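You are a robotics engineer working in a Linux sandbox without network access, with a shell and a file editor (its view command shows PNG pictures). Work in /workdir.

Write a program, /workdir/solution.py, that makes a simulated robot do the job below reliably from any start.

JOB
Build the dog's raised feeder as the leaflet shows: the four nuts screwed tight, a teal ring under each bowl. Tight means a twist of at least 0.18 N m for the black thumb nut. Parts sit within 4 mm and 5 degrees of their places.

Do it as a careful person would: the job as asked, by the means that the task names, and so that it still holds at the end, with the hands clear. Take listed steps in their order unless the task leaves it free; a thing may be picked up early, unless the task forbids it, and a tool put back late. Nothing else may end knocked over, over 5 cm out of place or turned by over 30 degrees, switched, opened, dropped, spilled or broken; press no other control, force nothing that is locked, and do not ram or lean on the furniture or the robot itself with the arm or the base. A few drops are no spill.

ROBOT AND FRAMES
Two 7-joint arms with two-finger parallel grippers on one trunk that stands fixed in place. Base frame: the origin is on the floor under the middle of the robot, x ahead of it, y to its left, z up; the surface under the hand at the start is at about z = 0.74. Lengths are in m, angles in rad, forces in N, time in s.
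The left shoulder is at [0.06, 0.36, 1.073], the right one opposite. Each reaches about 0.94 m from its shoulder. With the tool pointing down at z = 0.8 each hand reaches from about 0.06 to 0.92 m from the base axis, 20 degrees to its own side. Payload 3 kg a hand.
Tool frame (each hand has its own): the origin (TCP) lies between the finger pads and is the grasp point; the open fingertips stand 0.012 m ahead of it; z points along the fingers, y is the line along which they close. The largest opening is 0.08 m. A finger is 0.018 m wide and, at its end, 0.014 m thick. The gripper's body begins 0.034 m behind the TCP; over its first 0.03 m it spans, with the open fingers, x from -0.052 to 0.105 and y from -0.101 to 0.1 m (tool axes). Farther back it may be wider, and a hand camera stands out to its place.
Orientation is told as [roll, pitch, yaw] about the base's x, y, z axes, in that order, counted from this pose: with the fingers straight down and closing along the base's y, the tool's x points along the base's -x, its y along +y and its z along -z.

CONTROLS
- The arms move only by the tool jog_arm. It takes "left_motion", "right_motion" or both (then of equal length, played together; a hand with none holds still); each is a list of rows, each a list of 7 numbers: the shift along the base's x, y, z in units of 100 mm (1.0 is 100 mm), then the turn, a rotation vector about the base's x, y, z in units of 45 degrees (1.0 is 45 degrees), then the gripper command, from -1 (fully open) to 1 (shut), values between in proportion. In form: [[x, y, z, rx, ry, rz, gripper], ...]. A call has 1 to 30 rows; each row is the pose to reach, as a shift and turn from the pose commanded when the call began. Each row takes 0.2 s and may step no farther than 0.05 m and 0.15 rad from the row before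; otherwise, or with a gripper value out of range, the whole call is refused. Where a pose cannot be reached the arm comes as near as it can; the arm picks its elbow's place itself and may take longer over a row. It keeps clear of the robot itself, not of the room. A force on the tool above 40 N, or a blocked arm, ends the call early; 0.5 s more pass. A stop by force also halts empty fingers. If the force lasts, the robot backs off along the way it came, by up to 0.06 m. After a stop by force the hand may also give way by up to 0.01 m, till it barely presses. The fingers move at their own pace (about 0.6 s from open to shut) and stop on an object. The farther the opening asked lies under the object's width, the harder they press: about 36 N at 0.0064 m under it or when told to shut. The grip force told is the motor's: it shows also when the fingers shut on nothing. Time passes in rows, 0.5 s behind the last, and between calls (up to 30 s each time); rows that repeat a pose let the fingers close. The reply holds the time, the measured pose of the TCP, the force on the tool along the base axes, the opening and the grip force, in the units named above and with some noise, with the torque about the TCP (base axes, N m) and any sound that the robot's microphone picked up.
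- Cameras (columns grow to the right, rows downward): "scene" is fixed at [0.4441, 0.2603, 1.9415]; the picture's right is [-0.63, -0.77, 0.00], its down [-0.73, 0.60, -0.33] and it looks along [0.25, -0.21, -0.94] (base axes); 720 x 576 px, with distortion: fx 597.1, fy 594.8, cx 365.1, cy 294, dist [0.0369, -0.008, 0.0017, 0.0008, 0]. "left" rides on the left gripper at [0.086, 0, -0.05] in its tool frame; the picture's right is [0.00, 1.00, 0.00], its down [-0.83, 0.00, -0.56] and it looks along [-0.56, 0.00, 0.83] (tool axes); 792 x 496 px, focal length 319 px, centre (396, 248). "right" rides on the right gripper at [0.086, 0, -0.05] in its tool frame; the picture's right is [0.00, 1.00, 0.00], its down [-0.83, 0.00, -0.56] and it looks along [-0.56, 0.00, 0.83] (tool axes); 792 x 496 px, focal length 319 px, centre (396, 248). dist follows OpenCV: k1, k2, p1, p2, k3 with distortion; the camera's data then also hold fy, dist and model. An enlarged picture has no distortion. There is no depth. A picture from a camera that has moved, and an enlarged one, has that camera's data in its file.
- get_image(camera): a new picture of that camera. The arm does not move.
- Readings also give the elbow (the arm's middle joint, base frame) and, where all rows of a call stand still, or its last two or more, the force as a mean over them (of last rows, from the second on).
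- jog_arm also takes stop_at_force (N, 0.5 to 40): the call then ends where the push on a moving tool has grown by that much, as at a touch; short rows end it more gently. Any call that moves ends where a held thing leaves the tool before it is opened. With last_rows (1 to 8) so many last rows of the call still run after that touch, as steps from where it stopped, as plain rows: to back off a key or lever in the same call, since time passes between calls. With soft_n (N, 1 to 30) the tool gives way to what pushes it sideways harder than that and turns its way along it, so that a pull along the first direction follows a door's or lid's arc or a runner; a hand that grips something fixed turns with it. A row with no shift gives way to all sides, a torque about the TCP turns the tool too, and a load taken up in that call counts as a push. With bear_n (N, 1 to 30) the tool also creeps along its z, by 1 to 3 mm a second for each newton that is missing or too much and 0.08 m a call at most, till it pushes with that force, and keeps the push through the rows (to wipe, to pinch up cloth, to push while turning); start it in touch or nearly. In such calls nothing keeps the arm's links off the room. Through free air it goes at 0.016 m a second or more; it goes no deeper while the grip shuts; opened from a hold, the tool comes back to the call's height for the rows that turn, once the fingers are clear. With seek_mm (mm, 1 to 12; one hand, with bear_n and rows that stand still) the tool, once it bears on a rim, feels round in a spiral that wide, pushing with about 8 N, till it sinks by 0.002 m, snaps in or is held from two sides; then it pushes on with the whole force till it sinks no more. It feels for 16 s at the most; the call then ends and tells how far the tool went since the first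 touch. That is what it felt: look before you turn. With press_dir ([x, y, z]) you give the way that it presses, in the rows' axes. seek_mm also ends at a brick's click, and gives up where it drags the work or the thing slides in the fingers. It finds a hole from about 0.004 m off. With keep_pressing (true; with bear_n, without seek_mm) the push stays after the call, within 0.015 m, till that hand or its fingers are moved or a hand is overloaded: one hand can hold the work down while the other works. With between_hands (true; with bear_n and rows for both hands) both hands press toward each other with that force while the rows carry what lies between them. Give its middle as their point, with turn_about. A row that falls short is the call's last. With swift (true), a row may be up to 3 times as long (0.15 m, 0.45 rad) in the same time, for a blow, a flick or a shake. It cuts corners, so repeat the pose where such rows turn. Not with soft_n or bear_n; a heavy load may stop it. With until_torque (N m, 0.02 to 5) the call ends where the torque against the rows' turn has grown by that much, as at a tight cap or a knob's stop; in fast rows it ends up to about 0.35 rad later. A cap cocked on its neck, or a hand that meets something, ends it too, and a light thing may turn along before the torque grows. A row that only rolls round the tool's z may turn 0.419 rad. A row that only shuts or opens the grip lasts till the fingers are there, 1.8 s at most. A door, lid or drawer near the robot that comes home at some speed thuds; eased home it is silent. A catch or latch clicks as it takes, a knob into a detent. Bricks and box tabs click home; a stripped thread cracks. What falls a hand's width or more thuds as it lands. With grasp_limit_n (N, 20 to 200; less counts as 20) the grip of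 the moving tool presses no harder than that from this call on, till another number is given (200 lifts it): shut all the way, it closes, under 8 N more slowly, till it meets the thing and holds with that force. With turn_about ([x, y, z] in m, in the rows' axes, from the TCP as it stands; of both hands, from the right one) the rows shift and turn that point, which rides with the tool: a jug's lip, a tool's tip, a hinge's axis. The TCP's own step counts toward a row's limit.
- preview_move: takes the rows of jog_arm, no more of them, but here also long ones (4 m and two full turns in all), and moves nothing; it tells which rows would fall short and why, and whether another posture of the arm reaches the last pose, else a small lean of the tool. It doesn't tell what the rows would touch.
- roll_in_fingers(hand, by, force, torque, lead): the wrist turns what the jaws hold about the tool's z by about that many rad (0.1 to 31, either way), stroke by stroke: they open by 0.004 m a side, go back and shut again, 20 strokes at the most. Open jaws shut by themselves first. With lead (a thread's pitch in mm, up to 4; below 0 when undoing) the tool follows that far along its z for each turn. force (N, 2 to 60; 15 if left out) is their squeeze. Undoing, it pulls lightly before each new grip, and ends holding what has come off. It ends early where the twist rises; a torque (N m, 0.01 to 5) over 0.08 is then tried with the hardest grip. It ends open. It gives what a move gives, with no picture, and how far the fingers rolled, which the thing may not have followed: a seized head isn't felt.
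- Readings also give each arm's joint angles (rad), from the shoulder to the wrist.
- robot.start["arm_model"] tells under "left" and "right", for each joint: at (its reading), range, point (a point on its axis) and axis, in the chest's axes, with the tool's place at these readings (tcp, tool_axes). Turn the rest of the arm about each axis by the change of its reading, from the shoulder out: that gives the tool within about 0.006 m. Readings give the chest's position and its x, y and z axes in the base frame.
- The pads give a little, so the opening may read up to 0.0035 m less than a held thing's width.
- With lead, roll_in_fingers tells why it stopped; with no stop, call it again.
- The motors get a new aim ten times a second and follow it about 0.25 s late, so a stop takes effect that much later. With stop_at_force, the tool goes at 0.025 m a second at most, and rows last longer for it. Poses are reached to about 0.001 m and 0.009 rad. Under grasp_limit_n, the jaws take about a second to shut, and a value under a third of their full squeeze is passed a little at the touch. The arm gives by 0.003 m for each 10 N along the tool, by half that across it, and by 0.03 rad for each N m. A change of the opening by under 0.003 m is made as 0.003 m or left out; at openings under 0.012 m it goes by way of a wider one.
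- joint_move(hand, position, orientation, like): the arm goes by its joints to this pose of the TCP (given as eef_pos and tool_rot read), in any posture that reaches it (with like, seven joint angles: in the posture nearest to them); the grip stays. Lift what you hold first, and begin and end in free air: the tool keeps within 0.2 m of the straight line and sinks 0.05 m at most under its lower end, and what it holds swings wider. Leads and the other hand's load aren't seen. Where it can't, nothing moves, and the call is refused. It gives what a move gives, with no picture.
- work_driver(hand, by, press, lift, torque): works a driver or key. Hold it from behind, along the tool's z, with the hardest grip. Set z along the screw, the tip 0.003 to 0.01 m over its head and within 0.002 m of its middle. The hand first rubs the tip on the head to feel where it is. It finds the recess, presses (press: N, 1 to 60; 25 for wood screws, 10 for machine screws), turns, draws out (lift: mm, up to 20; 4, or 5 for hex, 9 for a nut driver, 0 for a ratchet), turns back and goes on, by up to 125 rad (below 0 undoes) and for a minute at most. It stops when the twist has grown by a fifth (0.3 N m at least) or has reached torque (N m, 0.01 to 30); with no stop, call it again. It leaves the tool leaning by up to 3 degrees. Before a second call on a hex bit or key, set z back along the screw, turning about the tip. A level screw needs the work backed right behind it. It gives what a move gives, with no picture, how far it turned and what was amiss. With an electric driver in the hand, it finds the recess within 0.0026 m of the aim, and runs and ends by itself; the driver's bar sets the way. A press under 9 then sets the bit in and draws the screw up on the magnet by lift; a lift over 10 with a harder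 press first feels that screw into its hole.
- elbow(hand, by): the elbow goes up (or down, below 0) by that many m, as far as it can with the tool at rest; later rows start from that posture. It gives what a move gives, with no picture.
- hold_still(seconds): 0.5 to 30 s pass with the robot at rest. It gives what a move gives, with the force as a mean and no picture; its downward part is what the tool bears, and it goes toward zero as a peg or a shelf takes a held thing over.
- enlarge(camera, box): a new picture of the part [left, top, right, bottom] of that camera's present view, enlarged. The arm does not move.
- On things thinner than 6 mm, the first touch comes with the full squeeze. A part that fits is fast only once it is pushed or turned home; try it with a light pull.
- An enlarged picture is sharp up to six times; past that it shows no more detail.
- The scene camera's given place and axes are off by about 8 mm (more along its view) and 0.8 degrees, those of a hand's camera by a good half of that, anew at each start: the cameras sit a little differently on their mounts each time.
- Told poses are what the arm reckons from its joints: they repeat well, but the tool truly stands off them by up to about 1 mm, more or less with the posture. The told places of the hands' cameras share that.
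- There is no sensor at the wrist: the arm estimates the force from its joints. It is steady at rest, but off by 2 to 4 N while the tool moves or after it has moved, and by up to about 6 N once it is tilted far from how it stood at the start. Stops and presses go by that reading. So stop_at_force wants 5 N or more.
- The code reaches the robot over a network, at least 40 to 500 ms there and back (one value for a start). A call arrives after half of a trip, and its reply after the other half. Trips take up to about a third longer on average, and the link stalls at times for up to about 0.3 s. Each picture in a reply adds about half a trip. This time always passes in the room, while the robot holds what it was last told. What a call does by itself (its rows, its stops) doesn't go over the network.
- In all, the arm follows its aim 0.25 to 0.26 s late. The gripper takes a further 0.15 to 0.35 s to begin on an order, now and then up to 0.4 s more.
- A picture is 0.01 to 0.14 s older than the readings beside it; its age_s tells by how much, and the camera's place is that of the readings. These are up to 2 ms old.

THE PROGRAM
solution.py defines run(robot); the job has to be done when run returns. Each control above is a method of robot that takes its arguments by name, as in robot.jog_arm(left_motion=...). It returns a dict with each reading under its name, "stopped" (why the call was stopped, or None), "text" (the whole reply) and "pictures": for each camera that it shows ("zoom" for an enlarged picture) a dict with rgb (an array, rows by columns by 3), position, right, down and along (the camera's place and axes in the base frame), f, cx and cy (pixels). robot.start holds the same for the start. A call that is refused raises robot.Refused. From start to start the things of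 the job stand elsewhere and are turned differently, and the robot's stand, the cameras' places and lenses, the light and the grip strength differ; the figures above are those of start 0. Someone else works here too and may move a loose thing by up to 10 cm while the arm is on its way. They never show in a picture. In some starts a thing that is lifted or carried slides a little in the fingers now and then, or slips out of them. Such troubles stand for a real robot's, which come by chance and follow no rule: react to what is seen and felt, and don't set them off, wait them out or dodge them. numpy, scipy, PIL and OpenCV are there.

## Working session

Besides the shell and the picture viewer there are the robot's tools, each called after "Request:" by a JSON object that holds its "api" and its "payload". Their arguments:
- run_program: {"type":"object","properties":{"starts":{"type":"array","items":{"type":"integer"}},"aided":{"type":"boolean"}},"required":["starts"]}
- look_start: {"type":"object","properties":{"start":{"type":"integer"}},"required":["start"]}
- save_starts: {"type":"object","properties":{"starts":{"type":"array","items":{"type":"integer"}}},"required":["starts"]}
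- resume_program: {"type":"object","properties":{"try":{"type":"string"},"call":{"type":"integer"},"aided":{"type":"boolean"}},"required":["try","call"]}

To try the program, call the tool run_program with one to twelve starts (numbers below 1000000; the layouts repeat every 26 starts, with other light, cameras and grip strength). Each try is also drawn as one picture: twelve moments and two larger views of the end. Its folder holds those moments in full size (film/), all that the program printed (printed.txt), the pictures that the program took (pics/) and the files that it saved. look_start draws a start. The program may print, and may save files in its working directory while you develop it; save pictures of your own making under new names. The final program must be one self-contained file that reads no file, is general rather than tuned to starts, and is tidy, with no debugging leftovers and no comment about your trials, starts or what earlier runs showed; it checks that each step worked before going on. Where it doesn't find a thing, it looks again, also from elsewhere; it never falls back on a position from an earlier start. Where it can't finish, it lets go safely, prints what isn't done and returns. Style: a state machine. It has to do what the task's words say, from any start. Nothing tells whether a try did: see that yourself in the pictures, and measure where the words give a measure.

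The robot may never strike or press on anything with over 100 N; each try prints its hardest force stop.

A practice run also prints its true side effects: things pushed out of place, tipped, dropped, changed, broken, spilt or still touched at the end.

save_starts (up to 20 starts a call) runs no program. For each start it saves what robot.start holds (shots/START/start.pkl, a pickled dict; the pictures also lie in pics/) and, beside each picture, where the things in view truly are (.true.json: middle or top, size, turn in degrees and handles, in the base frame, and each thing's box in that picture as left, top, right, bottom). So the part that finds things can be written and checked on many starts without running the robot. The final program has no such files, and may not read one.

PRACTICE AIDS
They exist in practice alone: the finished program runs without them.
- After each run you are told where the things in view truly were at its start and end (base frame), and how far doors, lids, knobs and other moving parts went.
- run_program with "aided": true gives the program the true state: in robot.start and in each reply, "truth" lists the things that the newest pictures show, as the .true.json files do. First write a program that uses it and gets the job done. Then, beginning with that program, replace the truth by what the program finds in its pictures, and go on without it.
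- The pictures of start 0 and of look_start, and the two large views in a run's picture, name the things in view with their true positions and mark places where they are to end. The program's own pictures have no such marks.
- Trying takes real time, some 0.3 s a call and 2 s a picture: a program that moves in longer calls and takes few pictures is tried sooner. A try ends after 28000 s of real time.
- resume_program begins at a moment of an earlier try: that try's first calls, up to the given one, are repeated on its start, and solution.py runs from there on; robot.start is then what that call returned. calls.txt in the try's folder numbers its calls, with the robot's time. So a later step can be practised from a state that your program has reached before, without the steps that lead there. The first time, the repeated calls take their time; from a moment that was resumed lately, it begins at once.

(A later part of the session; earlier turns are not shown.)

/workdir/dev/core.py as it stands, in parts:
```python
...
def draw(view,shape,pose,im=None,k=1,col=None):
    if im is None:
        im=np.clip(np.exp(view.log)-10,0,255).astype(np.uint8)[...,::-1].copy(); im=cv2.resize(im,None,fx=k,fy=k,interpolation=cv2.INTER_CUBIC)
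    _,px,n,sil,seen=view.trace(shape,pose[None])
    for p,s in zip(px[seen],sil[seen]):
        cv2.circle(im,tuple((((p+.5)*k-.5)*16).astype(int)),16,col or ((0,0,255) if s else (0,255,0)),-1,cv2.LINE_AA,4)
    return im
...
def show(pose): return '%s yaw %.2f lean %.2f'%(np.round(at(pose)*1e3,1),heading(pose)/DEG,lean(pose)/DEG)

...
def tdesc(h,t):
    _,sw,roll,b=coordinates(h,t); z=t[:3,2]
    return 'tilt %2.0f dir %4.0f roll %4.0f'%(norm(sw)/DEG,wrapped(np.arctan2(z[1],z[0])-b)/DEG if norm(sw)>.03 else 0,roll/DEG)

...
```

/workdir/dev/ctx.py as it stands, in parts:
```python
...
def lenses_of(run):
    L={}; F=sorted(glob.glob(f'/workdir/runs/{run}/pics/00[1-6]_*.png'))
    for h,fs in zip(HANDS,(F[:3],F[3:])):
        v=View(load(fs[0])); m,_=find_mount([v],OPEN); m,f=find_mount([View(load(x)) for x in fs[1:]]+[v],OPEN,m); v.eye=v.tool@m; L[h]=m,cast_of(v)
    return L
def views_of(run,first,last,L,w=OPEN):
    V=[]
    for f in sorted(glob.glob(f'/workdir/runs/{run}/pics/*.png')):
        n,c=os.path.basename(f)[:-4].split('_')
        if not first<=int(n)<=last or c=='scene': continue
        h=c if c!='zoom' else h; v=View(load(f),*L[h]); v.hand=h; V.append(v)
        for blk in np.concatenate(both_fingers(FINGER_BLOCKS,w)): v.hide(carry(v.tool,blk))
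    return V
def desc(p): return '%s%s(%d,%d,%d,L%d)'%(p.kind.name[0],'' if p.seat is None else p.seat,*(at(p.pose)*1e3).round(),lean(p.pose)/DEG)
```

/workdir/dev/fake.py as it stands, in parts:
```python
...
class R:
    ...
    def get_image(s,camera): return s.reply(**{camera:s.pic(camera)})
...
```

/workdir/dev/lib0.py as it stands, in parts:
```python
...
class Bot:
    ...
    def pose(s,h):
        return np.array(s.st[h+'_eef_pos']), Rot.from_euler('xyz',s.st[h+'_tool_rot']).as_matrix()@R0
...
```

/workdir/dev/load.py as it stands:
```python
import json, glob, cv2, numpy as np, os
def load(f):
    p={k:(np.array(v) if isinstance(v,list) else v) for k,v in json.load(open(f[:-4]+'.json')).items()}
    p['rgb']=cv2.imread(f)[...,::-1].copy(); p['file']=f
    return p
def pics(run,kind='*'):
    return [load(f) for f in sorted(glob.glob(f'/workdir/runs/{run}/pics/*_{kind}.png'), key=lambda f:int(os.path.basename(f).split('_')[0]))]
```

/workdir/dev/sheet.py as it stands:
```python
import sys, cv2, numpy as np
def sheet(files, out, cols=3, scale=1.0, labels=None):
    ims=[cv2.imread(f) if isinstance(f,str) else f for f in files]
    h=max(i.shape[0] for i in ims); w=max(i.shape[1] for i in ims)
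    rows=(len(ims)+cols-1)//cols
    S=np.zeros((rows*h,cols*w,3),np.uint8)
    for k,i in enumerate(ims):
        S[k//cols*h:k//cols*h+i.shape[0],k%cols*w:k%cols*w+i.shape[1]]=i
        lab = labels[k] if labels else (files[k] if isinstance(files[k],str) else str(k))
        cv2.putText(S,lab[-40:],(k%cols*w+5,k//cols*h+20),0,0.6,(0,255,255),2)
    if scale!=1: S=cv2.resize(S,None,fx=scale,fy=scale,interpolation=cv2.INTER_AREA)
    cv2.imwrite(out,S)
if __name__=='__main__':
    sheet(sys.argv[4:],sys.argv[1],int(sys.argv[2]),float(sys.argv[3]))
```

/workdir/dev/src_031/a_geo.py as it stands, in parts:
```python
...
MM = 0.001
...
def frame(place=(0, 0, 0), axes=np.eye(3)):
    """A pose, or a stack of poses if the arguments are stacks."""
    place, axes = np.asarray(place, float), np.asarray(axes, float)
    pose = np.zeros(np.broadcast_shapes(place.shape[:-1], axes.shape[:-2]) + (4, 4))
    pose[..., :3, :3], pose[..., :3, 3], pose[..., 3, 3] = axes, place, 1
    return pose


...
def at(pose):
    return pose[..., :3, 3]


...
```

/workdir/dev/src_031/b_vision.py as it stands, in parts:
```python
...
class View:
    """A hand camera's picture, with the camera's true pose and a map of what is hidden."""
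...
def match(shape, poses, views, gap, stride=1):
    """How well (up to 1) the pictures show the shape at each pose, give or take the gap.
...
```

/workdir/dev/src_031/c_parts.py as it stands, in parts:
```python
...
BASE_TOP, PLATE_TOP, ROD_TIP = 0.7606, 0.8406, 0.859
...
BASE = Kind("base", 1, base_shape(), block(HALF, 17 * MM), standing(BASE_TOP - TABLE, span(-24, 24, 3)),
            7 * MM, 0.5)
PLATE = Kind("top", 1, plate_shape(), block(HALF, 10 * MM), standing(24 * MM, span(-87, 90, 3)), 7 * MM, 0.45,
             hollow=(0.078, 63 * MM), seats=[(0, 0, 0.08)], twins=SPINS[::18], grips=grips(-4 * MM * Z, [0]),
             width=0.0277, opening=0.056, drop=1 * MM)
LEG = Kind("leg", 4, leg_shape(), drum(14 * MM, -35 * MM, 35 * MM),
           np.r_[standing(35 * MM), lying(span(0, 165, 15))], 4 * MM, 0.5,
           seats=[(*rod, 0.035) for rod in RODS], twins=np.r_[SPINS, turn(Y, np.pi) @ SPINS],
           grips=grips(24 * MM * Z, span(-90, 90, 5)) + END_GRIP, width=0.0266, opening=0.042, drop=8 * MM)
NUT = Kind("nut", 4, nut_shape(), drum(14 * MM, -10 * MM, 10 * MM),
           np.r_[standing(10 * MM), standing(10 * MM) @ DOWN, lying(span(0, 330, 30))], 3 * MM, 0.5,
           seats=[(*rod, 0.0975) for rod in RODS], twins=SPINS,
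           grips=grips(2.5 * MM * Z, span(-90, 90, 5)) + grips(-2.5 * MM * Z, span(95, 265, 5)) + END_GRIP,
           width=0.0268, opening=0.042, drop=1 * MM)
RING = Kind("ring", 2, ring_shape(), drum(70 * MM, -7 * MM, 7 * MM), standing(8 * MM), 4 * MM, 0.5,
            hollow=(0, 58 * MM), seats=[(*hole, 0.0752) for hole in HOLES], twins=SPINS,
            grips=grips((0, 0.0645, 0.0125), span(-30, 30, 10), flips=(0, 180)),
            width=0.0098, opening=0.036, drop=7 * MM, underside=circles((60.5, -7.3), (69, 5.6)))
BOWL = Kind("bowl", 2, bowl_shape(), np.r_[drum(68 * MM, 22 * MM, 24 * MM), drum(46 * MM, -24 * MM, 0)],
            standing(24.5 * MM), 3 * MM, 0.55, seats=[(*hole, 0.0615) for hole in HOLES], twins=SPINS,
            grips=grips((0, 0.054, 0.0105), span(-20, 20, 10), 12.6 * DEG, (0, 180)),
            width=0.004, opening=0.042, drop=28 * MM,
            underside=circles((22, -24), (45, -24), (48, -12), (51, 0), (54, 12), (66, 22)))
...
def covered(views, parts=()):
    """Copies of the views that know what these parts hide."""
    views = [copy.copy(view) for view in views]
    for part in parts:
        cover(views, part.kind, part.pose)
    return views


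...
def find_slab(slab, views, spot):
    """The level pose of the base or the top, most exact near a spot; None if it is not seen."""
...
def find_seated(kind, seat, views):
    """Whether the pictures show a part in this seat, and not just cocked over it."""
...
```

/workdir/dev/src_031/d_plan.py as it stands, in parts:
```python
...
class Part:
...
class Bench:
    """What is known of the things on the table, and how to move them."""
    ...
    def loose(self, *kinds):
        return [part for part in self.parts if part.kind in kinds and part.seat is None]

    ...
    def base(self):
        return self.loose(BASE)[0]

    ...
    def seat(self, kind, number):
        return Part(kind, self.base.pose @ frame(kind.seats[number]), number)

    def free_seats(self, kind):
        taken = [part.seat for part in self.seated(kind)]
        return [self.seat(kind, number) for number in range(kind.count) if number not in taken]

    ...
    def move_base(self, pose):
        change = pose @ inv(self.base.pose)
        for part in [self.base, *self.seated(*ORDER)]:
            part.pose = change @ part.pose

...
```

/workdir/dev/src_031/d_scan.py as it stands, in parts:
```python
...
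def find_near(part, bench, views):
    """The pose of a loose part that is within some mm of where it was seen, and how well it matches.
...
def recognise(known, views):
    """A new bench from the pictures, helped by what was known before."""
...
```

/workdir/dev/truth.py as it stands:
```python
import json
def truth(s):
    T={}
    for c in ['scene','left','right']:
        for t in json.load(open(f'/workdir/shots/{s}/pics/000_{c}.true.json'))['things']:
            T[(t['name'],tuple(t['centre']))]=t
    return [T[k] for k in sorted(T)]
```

Request:
{"api": "run_program", "payload": {"starts": [188]}}

```text
start 188: the program ran to its end; ended at 1678 s after 526 calls; force stops 0; side effects: none; picture: runs/031_start188/film.png
truly, at the start (base frame, m): feeder base middle [0.765, 0.085, 0.8], turned -90.0 degrees; feeder top middle [0.762, 0.495, 0.767], turned -1.0 degrees; white leg middle [0.901, 0.361, 0.783], turned 179.0 degrees; white leg middle [0.626, 0.368, 0.783], turned -175.0 degrees; white leg middle [0.587, 0.256, 0.775], turned -164.0 degrees; white leg middle [0.61, 0.112, 0.775], turned -49.0 degrees; teal ring middle [0.667, -0.197, 0.755], turned 90.0 degrees; small steel bowl middle [0.823, -0.197, 0.772], turned 90.0 degrees; teal ring middle [0.611, -0.403, 0.753], turned 118.0 degrees; small steel bowl middle [0.889, -0.375, 0.772], turned -149.0 degrees; black thumb nut middle [0.929, 0.22, 0.75], turned -8.0 degrees; black thumb nut middle [0.604, 0.2, 0.75], turned 136.0 degrees; black thumb nut middle [0.628, 0.017, 0.75], turned -124.0 degrees; black thumb nut middle [0.582, 0.306, 0.758], turned -180.0 degrees; grey bowl board middle [0.745, -0.275, 0.744], turned -90.0 degrees; grey parts board middle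 [0.761, 0.447, 0.751], turned -1.0 degrees
truly, at the end (base frame, m): feeder base middle [0.725, 0.084, 0.8], turned -90.0 degrees; feeder top middle [0.725, 0.084, 0.836], turned 90.0 degrees; white leg middle [0.795, 0.244, 0.796], turned 163.0 degrees; white leg middle [0.797, -0.076, 0.796], turned 165.0 degrees; white leg middle [0.655, -0.077, 0.796], turned -59.0 degrees; teal ring middle [0.725, 0.162, 0.836], turned 154.0 degrees; small steel bowl middle [0.727, 0.162, 0.822], turned 150.0 degrees; teal ring middle [0.725, 0.007, 0.836], turned 175.0 degrees; small steel bowl middle [0.725, 0.007, 0.822], turned -133.0 degrees; black thumb nut middle [0.794, 0.244, 0.851], turned 9.0 degrees; black thumb nut middle [0.796, -0.076, 0.851], turned 145.0 degrees; black thumb nut middle [0.656, -0.077, 0.851], turned 172.0 degrees; black thumb nut middle [0.654, 0.243, 0.851], turned 149.0 degrees
release: the ring does not sit in its place
fetch: the bowl is not where it was
fetch: the fingers missed the bowl
```

```bash
cd /workdir; cmp solution.py dev/final_031.py && echo same; python - <<'E'
L=[l.split() for l in open('runs/031_start188/calls.txt')]
s=''.join({'jog_arm':'j','get_image':'G','enlarge':'e','roll_in_fingers':'R','joint_move':'J'}[l[3]] for l in L)
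for i in range(0,len(s),50): print(i+1,s[i:i+50],L[i][1])
import re
print([m.start()+1 for m in re.finditer('(jGG){4,}',s)])
E
ls runs/031_start188/pics/*.png | tail -62 | xargs -n1 basename | tr '\n' ' '
```

```text
same
1 GeeGeejGGjGGjGGjGGjjjGejjjjjjGejjjjjGejjGejjjjjjGe 0.2
51 ejjjjjjGejjjGejjjjjjGeejjjjjjjGejjGejjjjjjGeejjjjj 97.3
101 jjGejjjGejjjjjjGeejjjjjjjGejjGGjjjjjjGGjjjGejjjGej 194.4
151 jjjjjGejjjjjGejjGjjjjjjGeejjjjjjjjjGjjGejjjjjjGeej 287.7
201 jjjjjGejjGjjjRRRjjJGjjjjjGejjjjjjGeejjjjjjGejjjGjj 380.9
251 jRRRjjJGjjjjjjGejjjjjjGeejjjjjjjGejjGjjjRRRjjJGjjj 627.6
301 jjjGejjjjjjGeejjjjjjjGejjGjjjRRRjjJGjjjjjjGjjjRjjJ 1041.2
351 GjjjjjjGjjjRjjJGjjjjjGjjjjjjGjjjjjjGjjjGjjjjjjGjjj 1326.4
401 jjjGjjjjjjGjjGGjGGjGGjGGjjjGjjjjjjGjjjjjjGjjGjjjjj 1457.9
451 jGjjjjjGjjGjjjGGjGGjGGjGGjjjGjjjjjjGGjGGjGGjGGjjjG 1547.4
501 jjjjjjGjjjjjGjGGjGGjGGjGGj 1634.5
[7, 413, 464, 485, 514]
351_zoom.png 358_right.png 359_zoom.png 360_zoom.png 368_right.png 369_zoom.png 372_right.png 384_right.png 391_left.png 400_left.png 407_right.png 416_right.png 422_right.png 429_right.png 437_right.png 441_left.png 448_left.png 455_left.png 462_left.png 465_left.png 466_right.png 468_left.png 469_right.png 471_left.png 472_right.png 474_left.png 475_right.png 480_right.png 487_right.png 494_right.png 497_right.png 504_right.png 510_right.png 513_right.png 517_left.png 518_right.png 520_left.png 521_right.png 523_left.png 524_right.png 527_left.png 528_right.png 532_left.png 539_left.png 540_right.png 542_left.png 543_right.png 545_left.png 546_right.png 548_left.png 549_right.png 553_left.png 560_left.png 566_left.png 568_left.png 569_right.png 572_left.png 573_right.png 575_left.png 576_right.png 578_left.png 579_right.png 
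```

View /workdir/runs/031_start188/film.png

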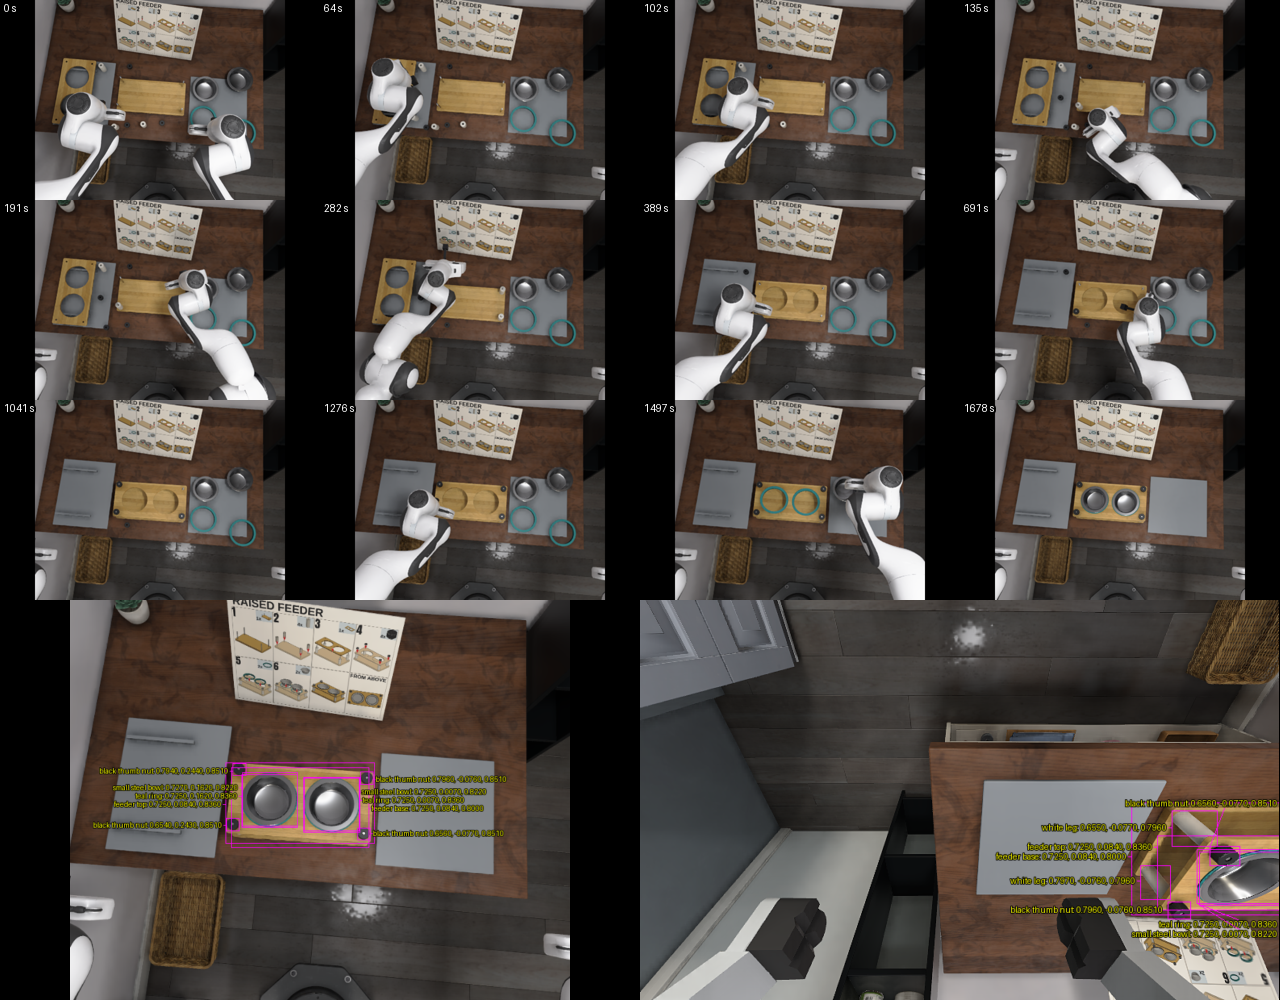

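```bash
cd /workdir/dev; export OMP_NUM_THREADS=1 OPENBLAS_NUM_THREADS=1; cat > t_x.py <<'E'
from ctx import *
run='031_start188'; L=lenses_of(run); ims=[]
for n,h in ((455,'left'),(462,'left'),(510,'right'),(513,'right'),(532,'left'),(553,'left')):
    v=View(load(f'/workdir/runs/{run}/pics/{n}_{h}.png'),*L[h]); print(n,h,at(v.tool).round(4),tdesc(h,v.tool))
    im=cv2.imread(f'/workdir/runs/{run}/pics/{n}_{h}.png'); cv2.putText(im,str(n),(5,25),0,.8,(0,255,255),2); ims.append(im)
cv2.imwrite('s1.png',np.vstack([np.hstack(ims[i:i+2]) for i in (0,2,4)]))
E
python t_x.py
```

```text
455 left [0.6629 0.1362 0.9075] tilt  0 dir    0 roll  -39
462 left [0.6652 0.1353 0.9557] tilt  0 dir    0 roll  -39
510 right [0.6764 0.0194 0.9599] tilt 13 dir  -41 roll   49
513 right [ 0.7711 -0.1926  0.8435] tilt 12 dir  -14 roll   77
532 left [ 0.7006 -0.2131  0.8477] tilt 23 dir   23 roll  -10
553 left [ 0.6928 -0.1561  0.8502] tilt 16 dir   58 roll  -69
```

View /workdir/dev/s1.png

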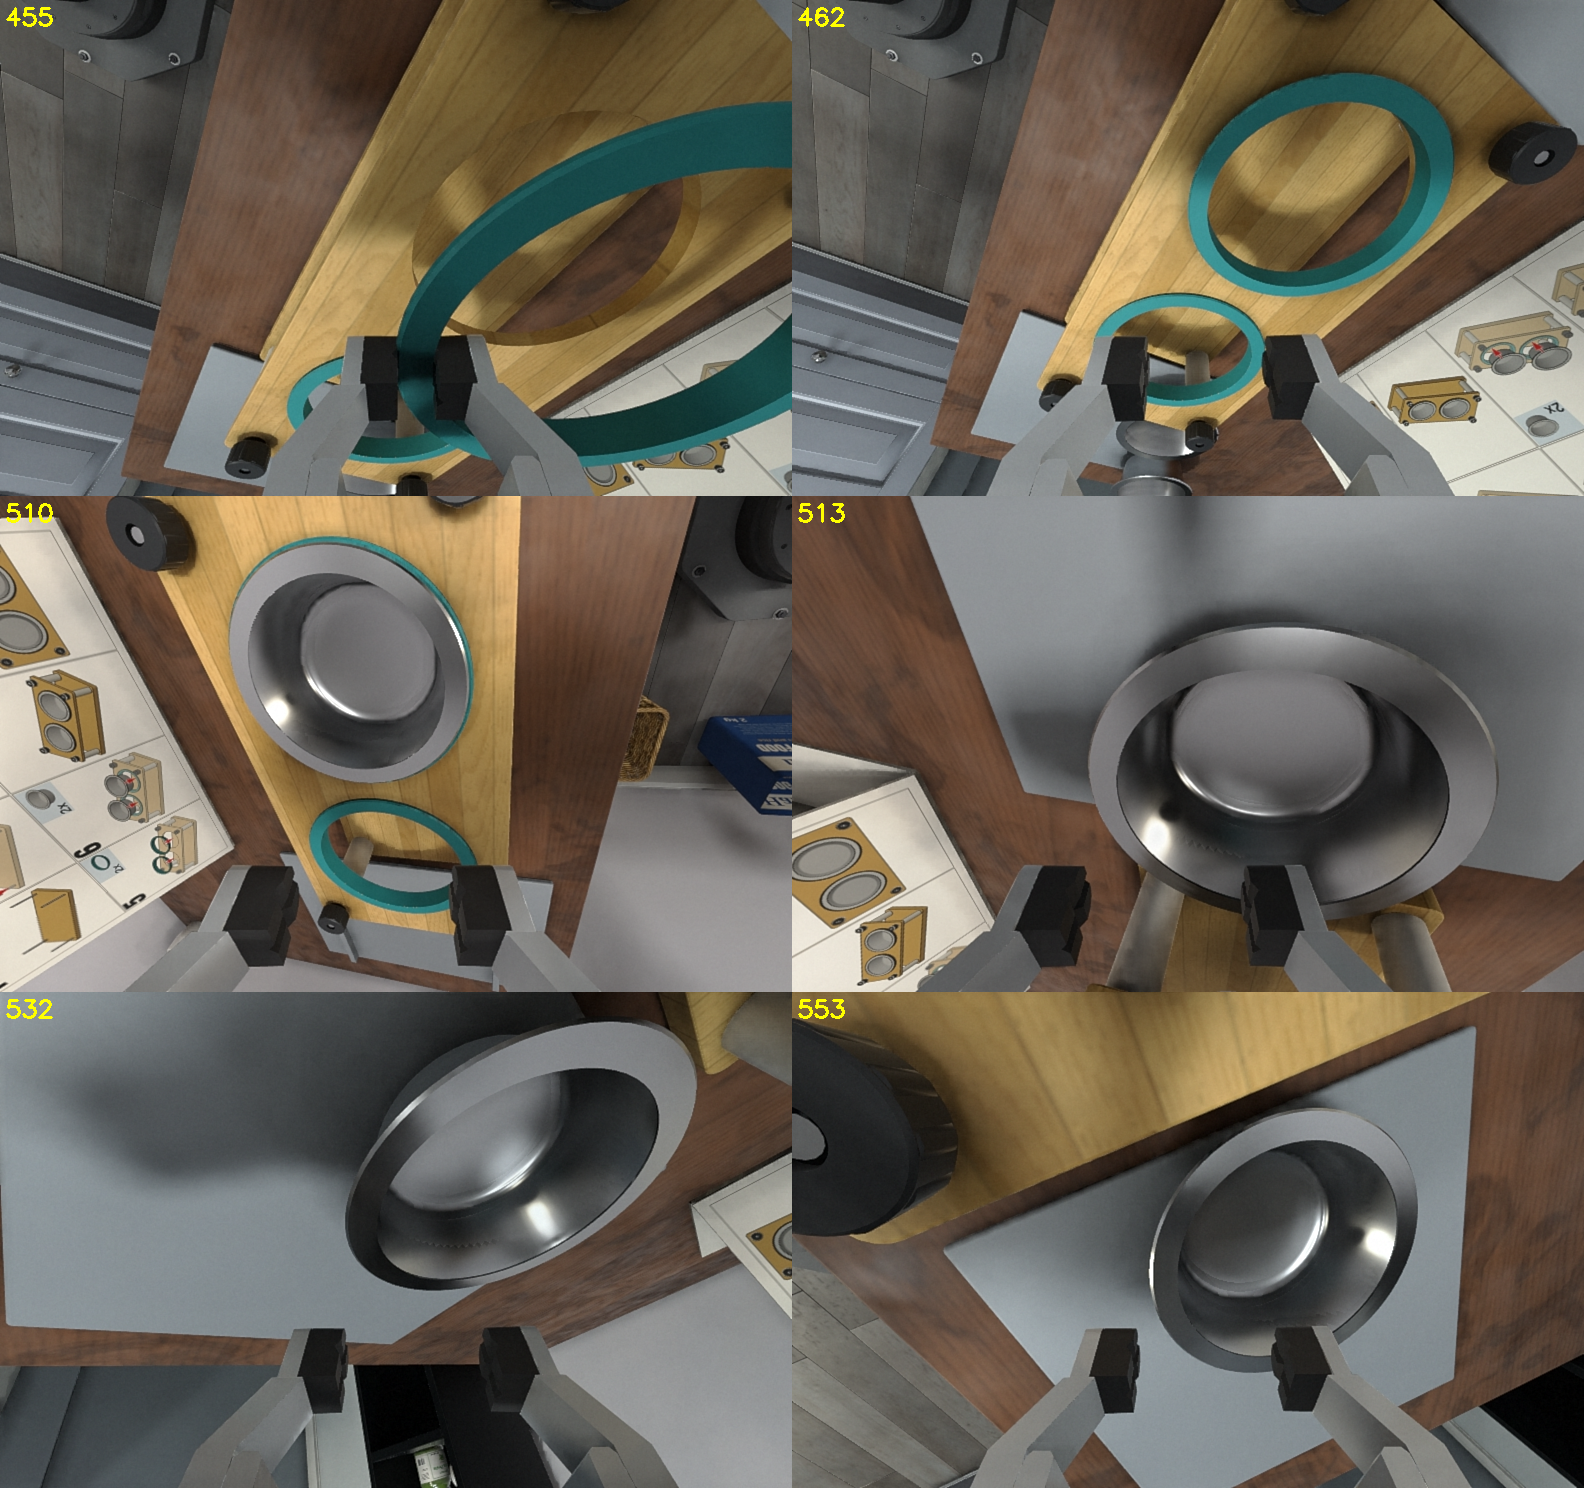

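```bash
cd /workdir/dev; export OMP_NUM_THREADS=1 OPENBLAS_NUM_THREADS=1; cat > t_x.py <<'E'
from ctx import *
import core
run='031_start188'; L=lenses_of(run)
B=Bench([Part(BASE,frame((0.725,0.084,BASE_TOP)))])
for k in (LEG,PLATE,NUT): B.parts+=B.free_seats(k)
B.parts.append(B.seat(RING,1))
def tf(V,spot,*but):
    slab=B.slab; pose=find_slab(slab,covered(V,[p for p in B.parts if p is not slab and p not in but]),spot); print('frame',show(pose)); B.move_base(pose@inv(slab.pose)@B.base.pose)
V=views_of(run,455,455,L,0.01); tf(V,at(B.seat(RING,0).pose))
t=B.seat(RING,0); B.parts.append(t)
V=views_of(run,462,462,L,0.036); tf(V,at(t.pose))
U=covered(V,[p for p in B.parts if p is not t])
last={}; f0=core.fit
def f(*a,**k):
    r=f0(*a,**k); last['r']=r; return r
core.fit=f
print(find_seated(RING,t.pose,U),show(last['r'][0]),'off',((at(last['r'][0])-at(t.pose))*1e3).round(1),last['r'][1],match(RING.shape,last['r'][0][None],U,1.5*MM))
im=draw(U[0],RING.shape,last['r'][0],k=2); im=draw(U[0],PLATE.shape,B.slab.pose,im,k=2,col=(255,255,0))
V=views_of(run,532,532,L,0.042); W=covered(V,B.parts)
S=views_of(run,517,528,L); b=recognise(B,S); print([desc(p) for p in b.parts])
p=b.loose(BOWL)[0]; pose,s=find_near(p,b,W); print(show(pose),s)
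cv2.imwrite('s1.png',np.vstack([im,draw(W[0],BOWL.shape,pose,k=2)]))
E
python t_x.py; cat > ../solution.py <<'E'
def run(robot):
    print(robot.start["text"])
    robot.get_image(camera="left")
    robot.get_image(camera="scene")
E
sed -n 474,486p ../runs/031_start188/calls.txt
```

```text
frame [722.4  87.  840.6] yaw 0.56 lean 0.00
frame [719.9  85.  840.6] yaw 1.01 lean 0.00
False [722.5 167.2 841.4] yaw 1.01 lean 5.99 off [3.9 4.1 5.6] 0.9658043532740346 [0.99058295]
['b(721,84,761,L0)', 'l0(650,244,796,L0)', 'l1(790,244,796,L0)', 'l2(651,-76,796,L0)', 'l3(791,-76,796,L0)', 't0(721,84,841,L0)', 'n0(650,244,858,L0)', 'n1(790,244,858,L0)', 'n2(651,-76,858,L0)', 'n3(791,-76,858,L0)', 'b1(721,6,822,L0)', 'b(743,-182,772,L0)', 'r0(720,162,836,L0)', 'r1(721,6,836,L0)', 'p(758,447,748,L0)', 'b(742,-274,748,L0)']
[ 741.2 -182.2  772.5] yaw -0.07 lean 0.00 0.5696882959918489
474 1576.5 s get_image
475 1576.9 s get_image
476 1588.7 s jog_arm
477 1592.1 s jog_arm
478 1594.0 s jog_arm
479 1594.3 s get_image
480 1596.0 s jog_arm
481 1598.8 s jog_arm
482 1600.6 s jog_arm
483 1602.0 s jog_arm
484 1604.9 s jog_arm
485 1608.2 s jog_arm
486 1608.4 s get_image
```

View /workdir/dev/s1.png

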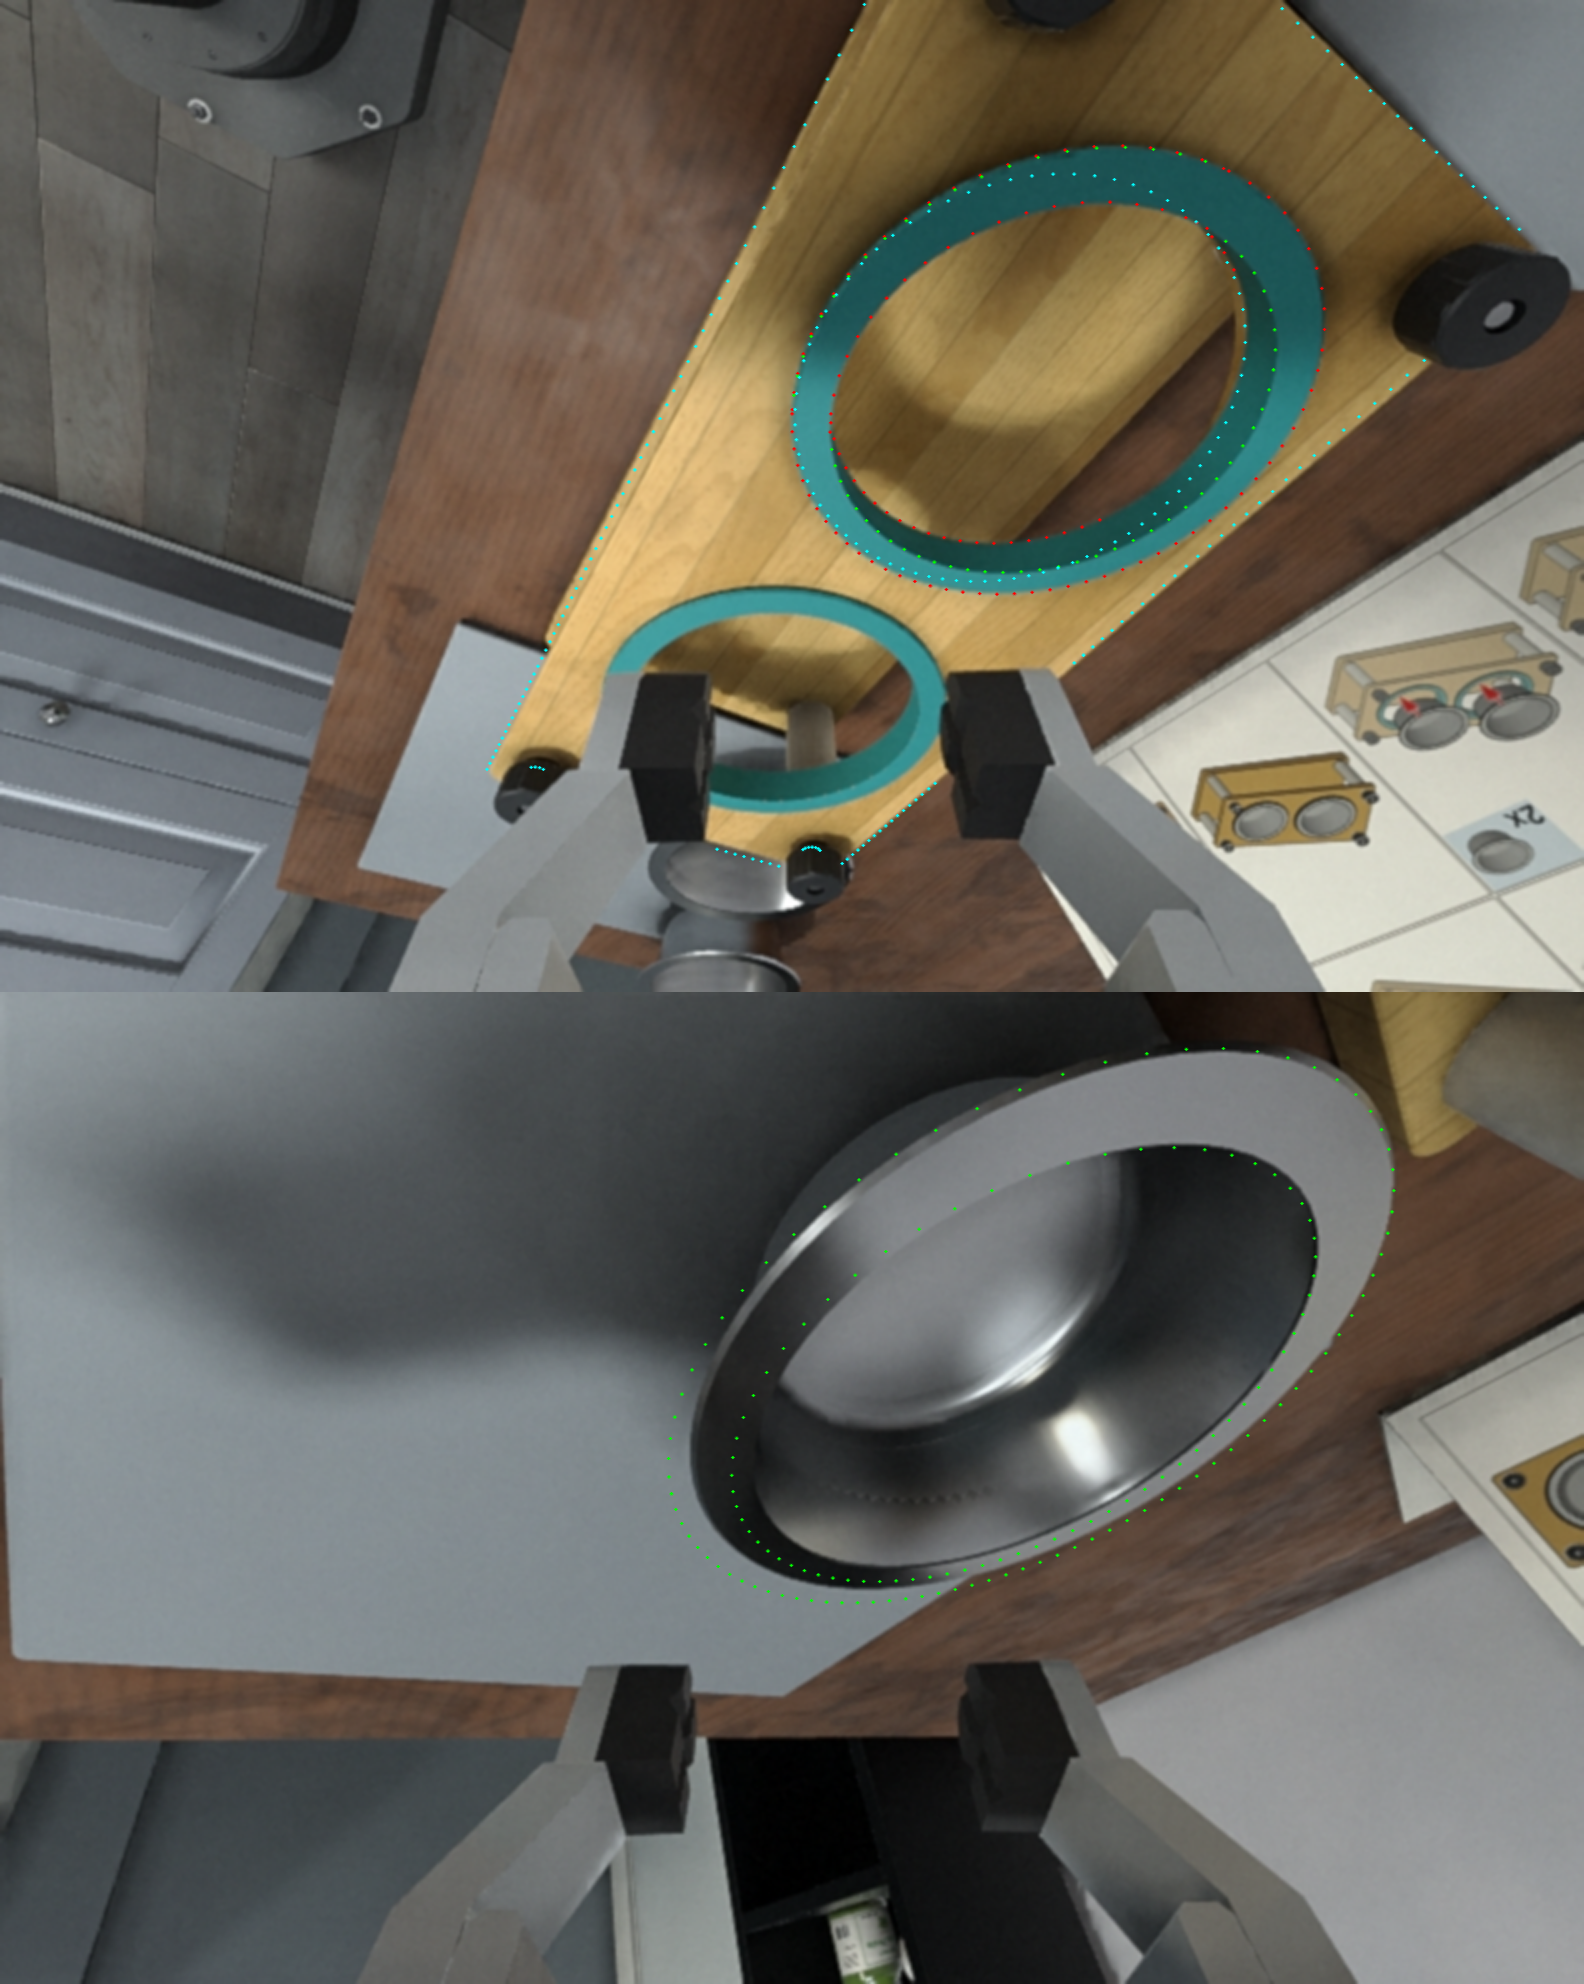

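Request:
{"api": "resume_program", "payload": {"try": "031_start188", "call": 482, "aided": true}}

```text
start 188: the program ran to its end; ended at 1601 s after 2 calls; force stops 0; side effects: feeder bowl is still touched; picture: runs/032_start188/film.png
truly, at the start (base frame, m): feeder base middle [0.765, 0.085, 0.8], turned -90.0 degrees; feeder top middle [0.762, 0.495, 0.767], turned -1.0 degrees; white leg middle [0.901, 0.361, 0.783], turned 179.0 degrees; white leg middle [0.626, 0.368, 0.783], turned -175.0 degrees; white leg middle [0.587, 0.256, 0.775], turned -164.0 degrees; white leg middle [0.61, 0.112, 0.775], turned -49.0 degrees; teal ring middle [0.667, -0.197, 0.755], turned 90.0 degrees; small steel bowl middle [0.823, -0.197, 0.772], turned 90.0 degrees; teal ring middle [0.611, -0.403, 0.753], turned 118.0 degrees; small steel bowl middle [0.889, -0.375, 0.772], turned -149.0 degrees; black thumb nut middle [0.929, 0.22, 0.75], turned -8.0 degrees; black thumb nut middle [0.604, 0.2, 0.75], turned 136.0 degrees; black thumb nut middle [0.628, 0.017, 0.75], turned -124.0 degrees; black thumb nut middle [0.582, 0.306, 0.758], turned -180.0 degrees; grey bowl board middle [0.745, -0.275, 0.744], turned -90.0 degrees; grey parts board middle [0.761, 0.447, 0.751], turned -1.0 degrees
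truly, at the end (base frame, m): feeder base middle [0.725, 0.084, 0.8], turned -90.0 degrees; feeder top middle [0.725, 0.084, 0.836], turned 90.0 degrees; white leg middle [0.655, -0.077, 0.796], turned -59.0 degrees; teal ring middle [0.725, 0.162, 0.836], turned 154.0 degrees; small steel bowl middle [0.747, -0.18, 0.773], turned 93.0 degrees; teal ring middle [0.725, 0.007, 0.836], turned 175.0 degrees; small steel bowl middle [0.725, 0.007, 0.822], turned -133.0 degrees; black thumb nut middle [0.794, 0.244, 0.851], turned 9.0 degrees; black thumb nut middle [0.796, -0.076, 0.851], turned 145.0 degrees; black thumb nut middle [0.656, -0.077, 0.851], turned 172.0 degrees; black thumb nut middle [0.654, 0.243, 0.851], turned 149.0 degrees; grey bowl board middle [0.745, -0.275, 0.744], turned -90.0 degrees
clock: 1600.6
left_eef_pos: [0.7005, -0.2168, 0.7918]
left_tool_rot: [0.241, -0.338, -0.962]
left_contact_force: [0.4, 0.0, 1.6]
left_mean force: [0.16, 0.0, 1.55]
left_torque: [0.12, -0.23, 0.32]
left_width: 0.0136
left_gripper_force: 26.2
left_joint angles: [0.696, 1.375, 0.141, 0.672, -0.428, 0.749, 0.042]
left_elbow: [0.302, 0.1421, 1.0541]
right_eef_pos: [0.4503, -0.48, 1.08]
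right_tool_rot: [0.002, 0.001, 0.002]
right_contact_force: [0.1, 0.7, -0.2]
right_mean force: [0.1, 0.7, -0.17]
right_torque: [0.01, -0.05, -0.09]
right_width: 0.0796
right_gripper_force: 0.0
right_joint angles: [-0.044, -0.443, -0.236, 2.489, -0.113, 1.089, -0.206]
right_elbow: [-0.004, -0.377, 1.3929]
left joints allow a turn about the tool's z of: [3.665, -2.094]
chest position: [-0.0001, 0.0002, 1.0729]
chest axes: [[1.0, 0.0, 0.0], [0.0, 1.0, 0.0], [0.0, 0.0, 1.0]]
```

```bash
cd /workdir; cp dev/final_031.py solution.py; ls runs | tail -2; ls runs/$(ls runs | tail -1)/pics
```

```text
031_start188
032_start188
537_left.json
537_left.png
538_scene.json
538_scene.png
```

```bash
cd /workdir; cmp solution.py dev/final_031.py && echo "solution.py = final_031"; cat dev/src/*.py | cmp - solution.py && echo "src matches"; pgrep -fa "t_.*\.py"
```

```text
solution.py = final_031
src matches
```

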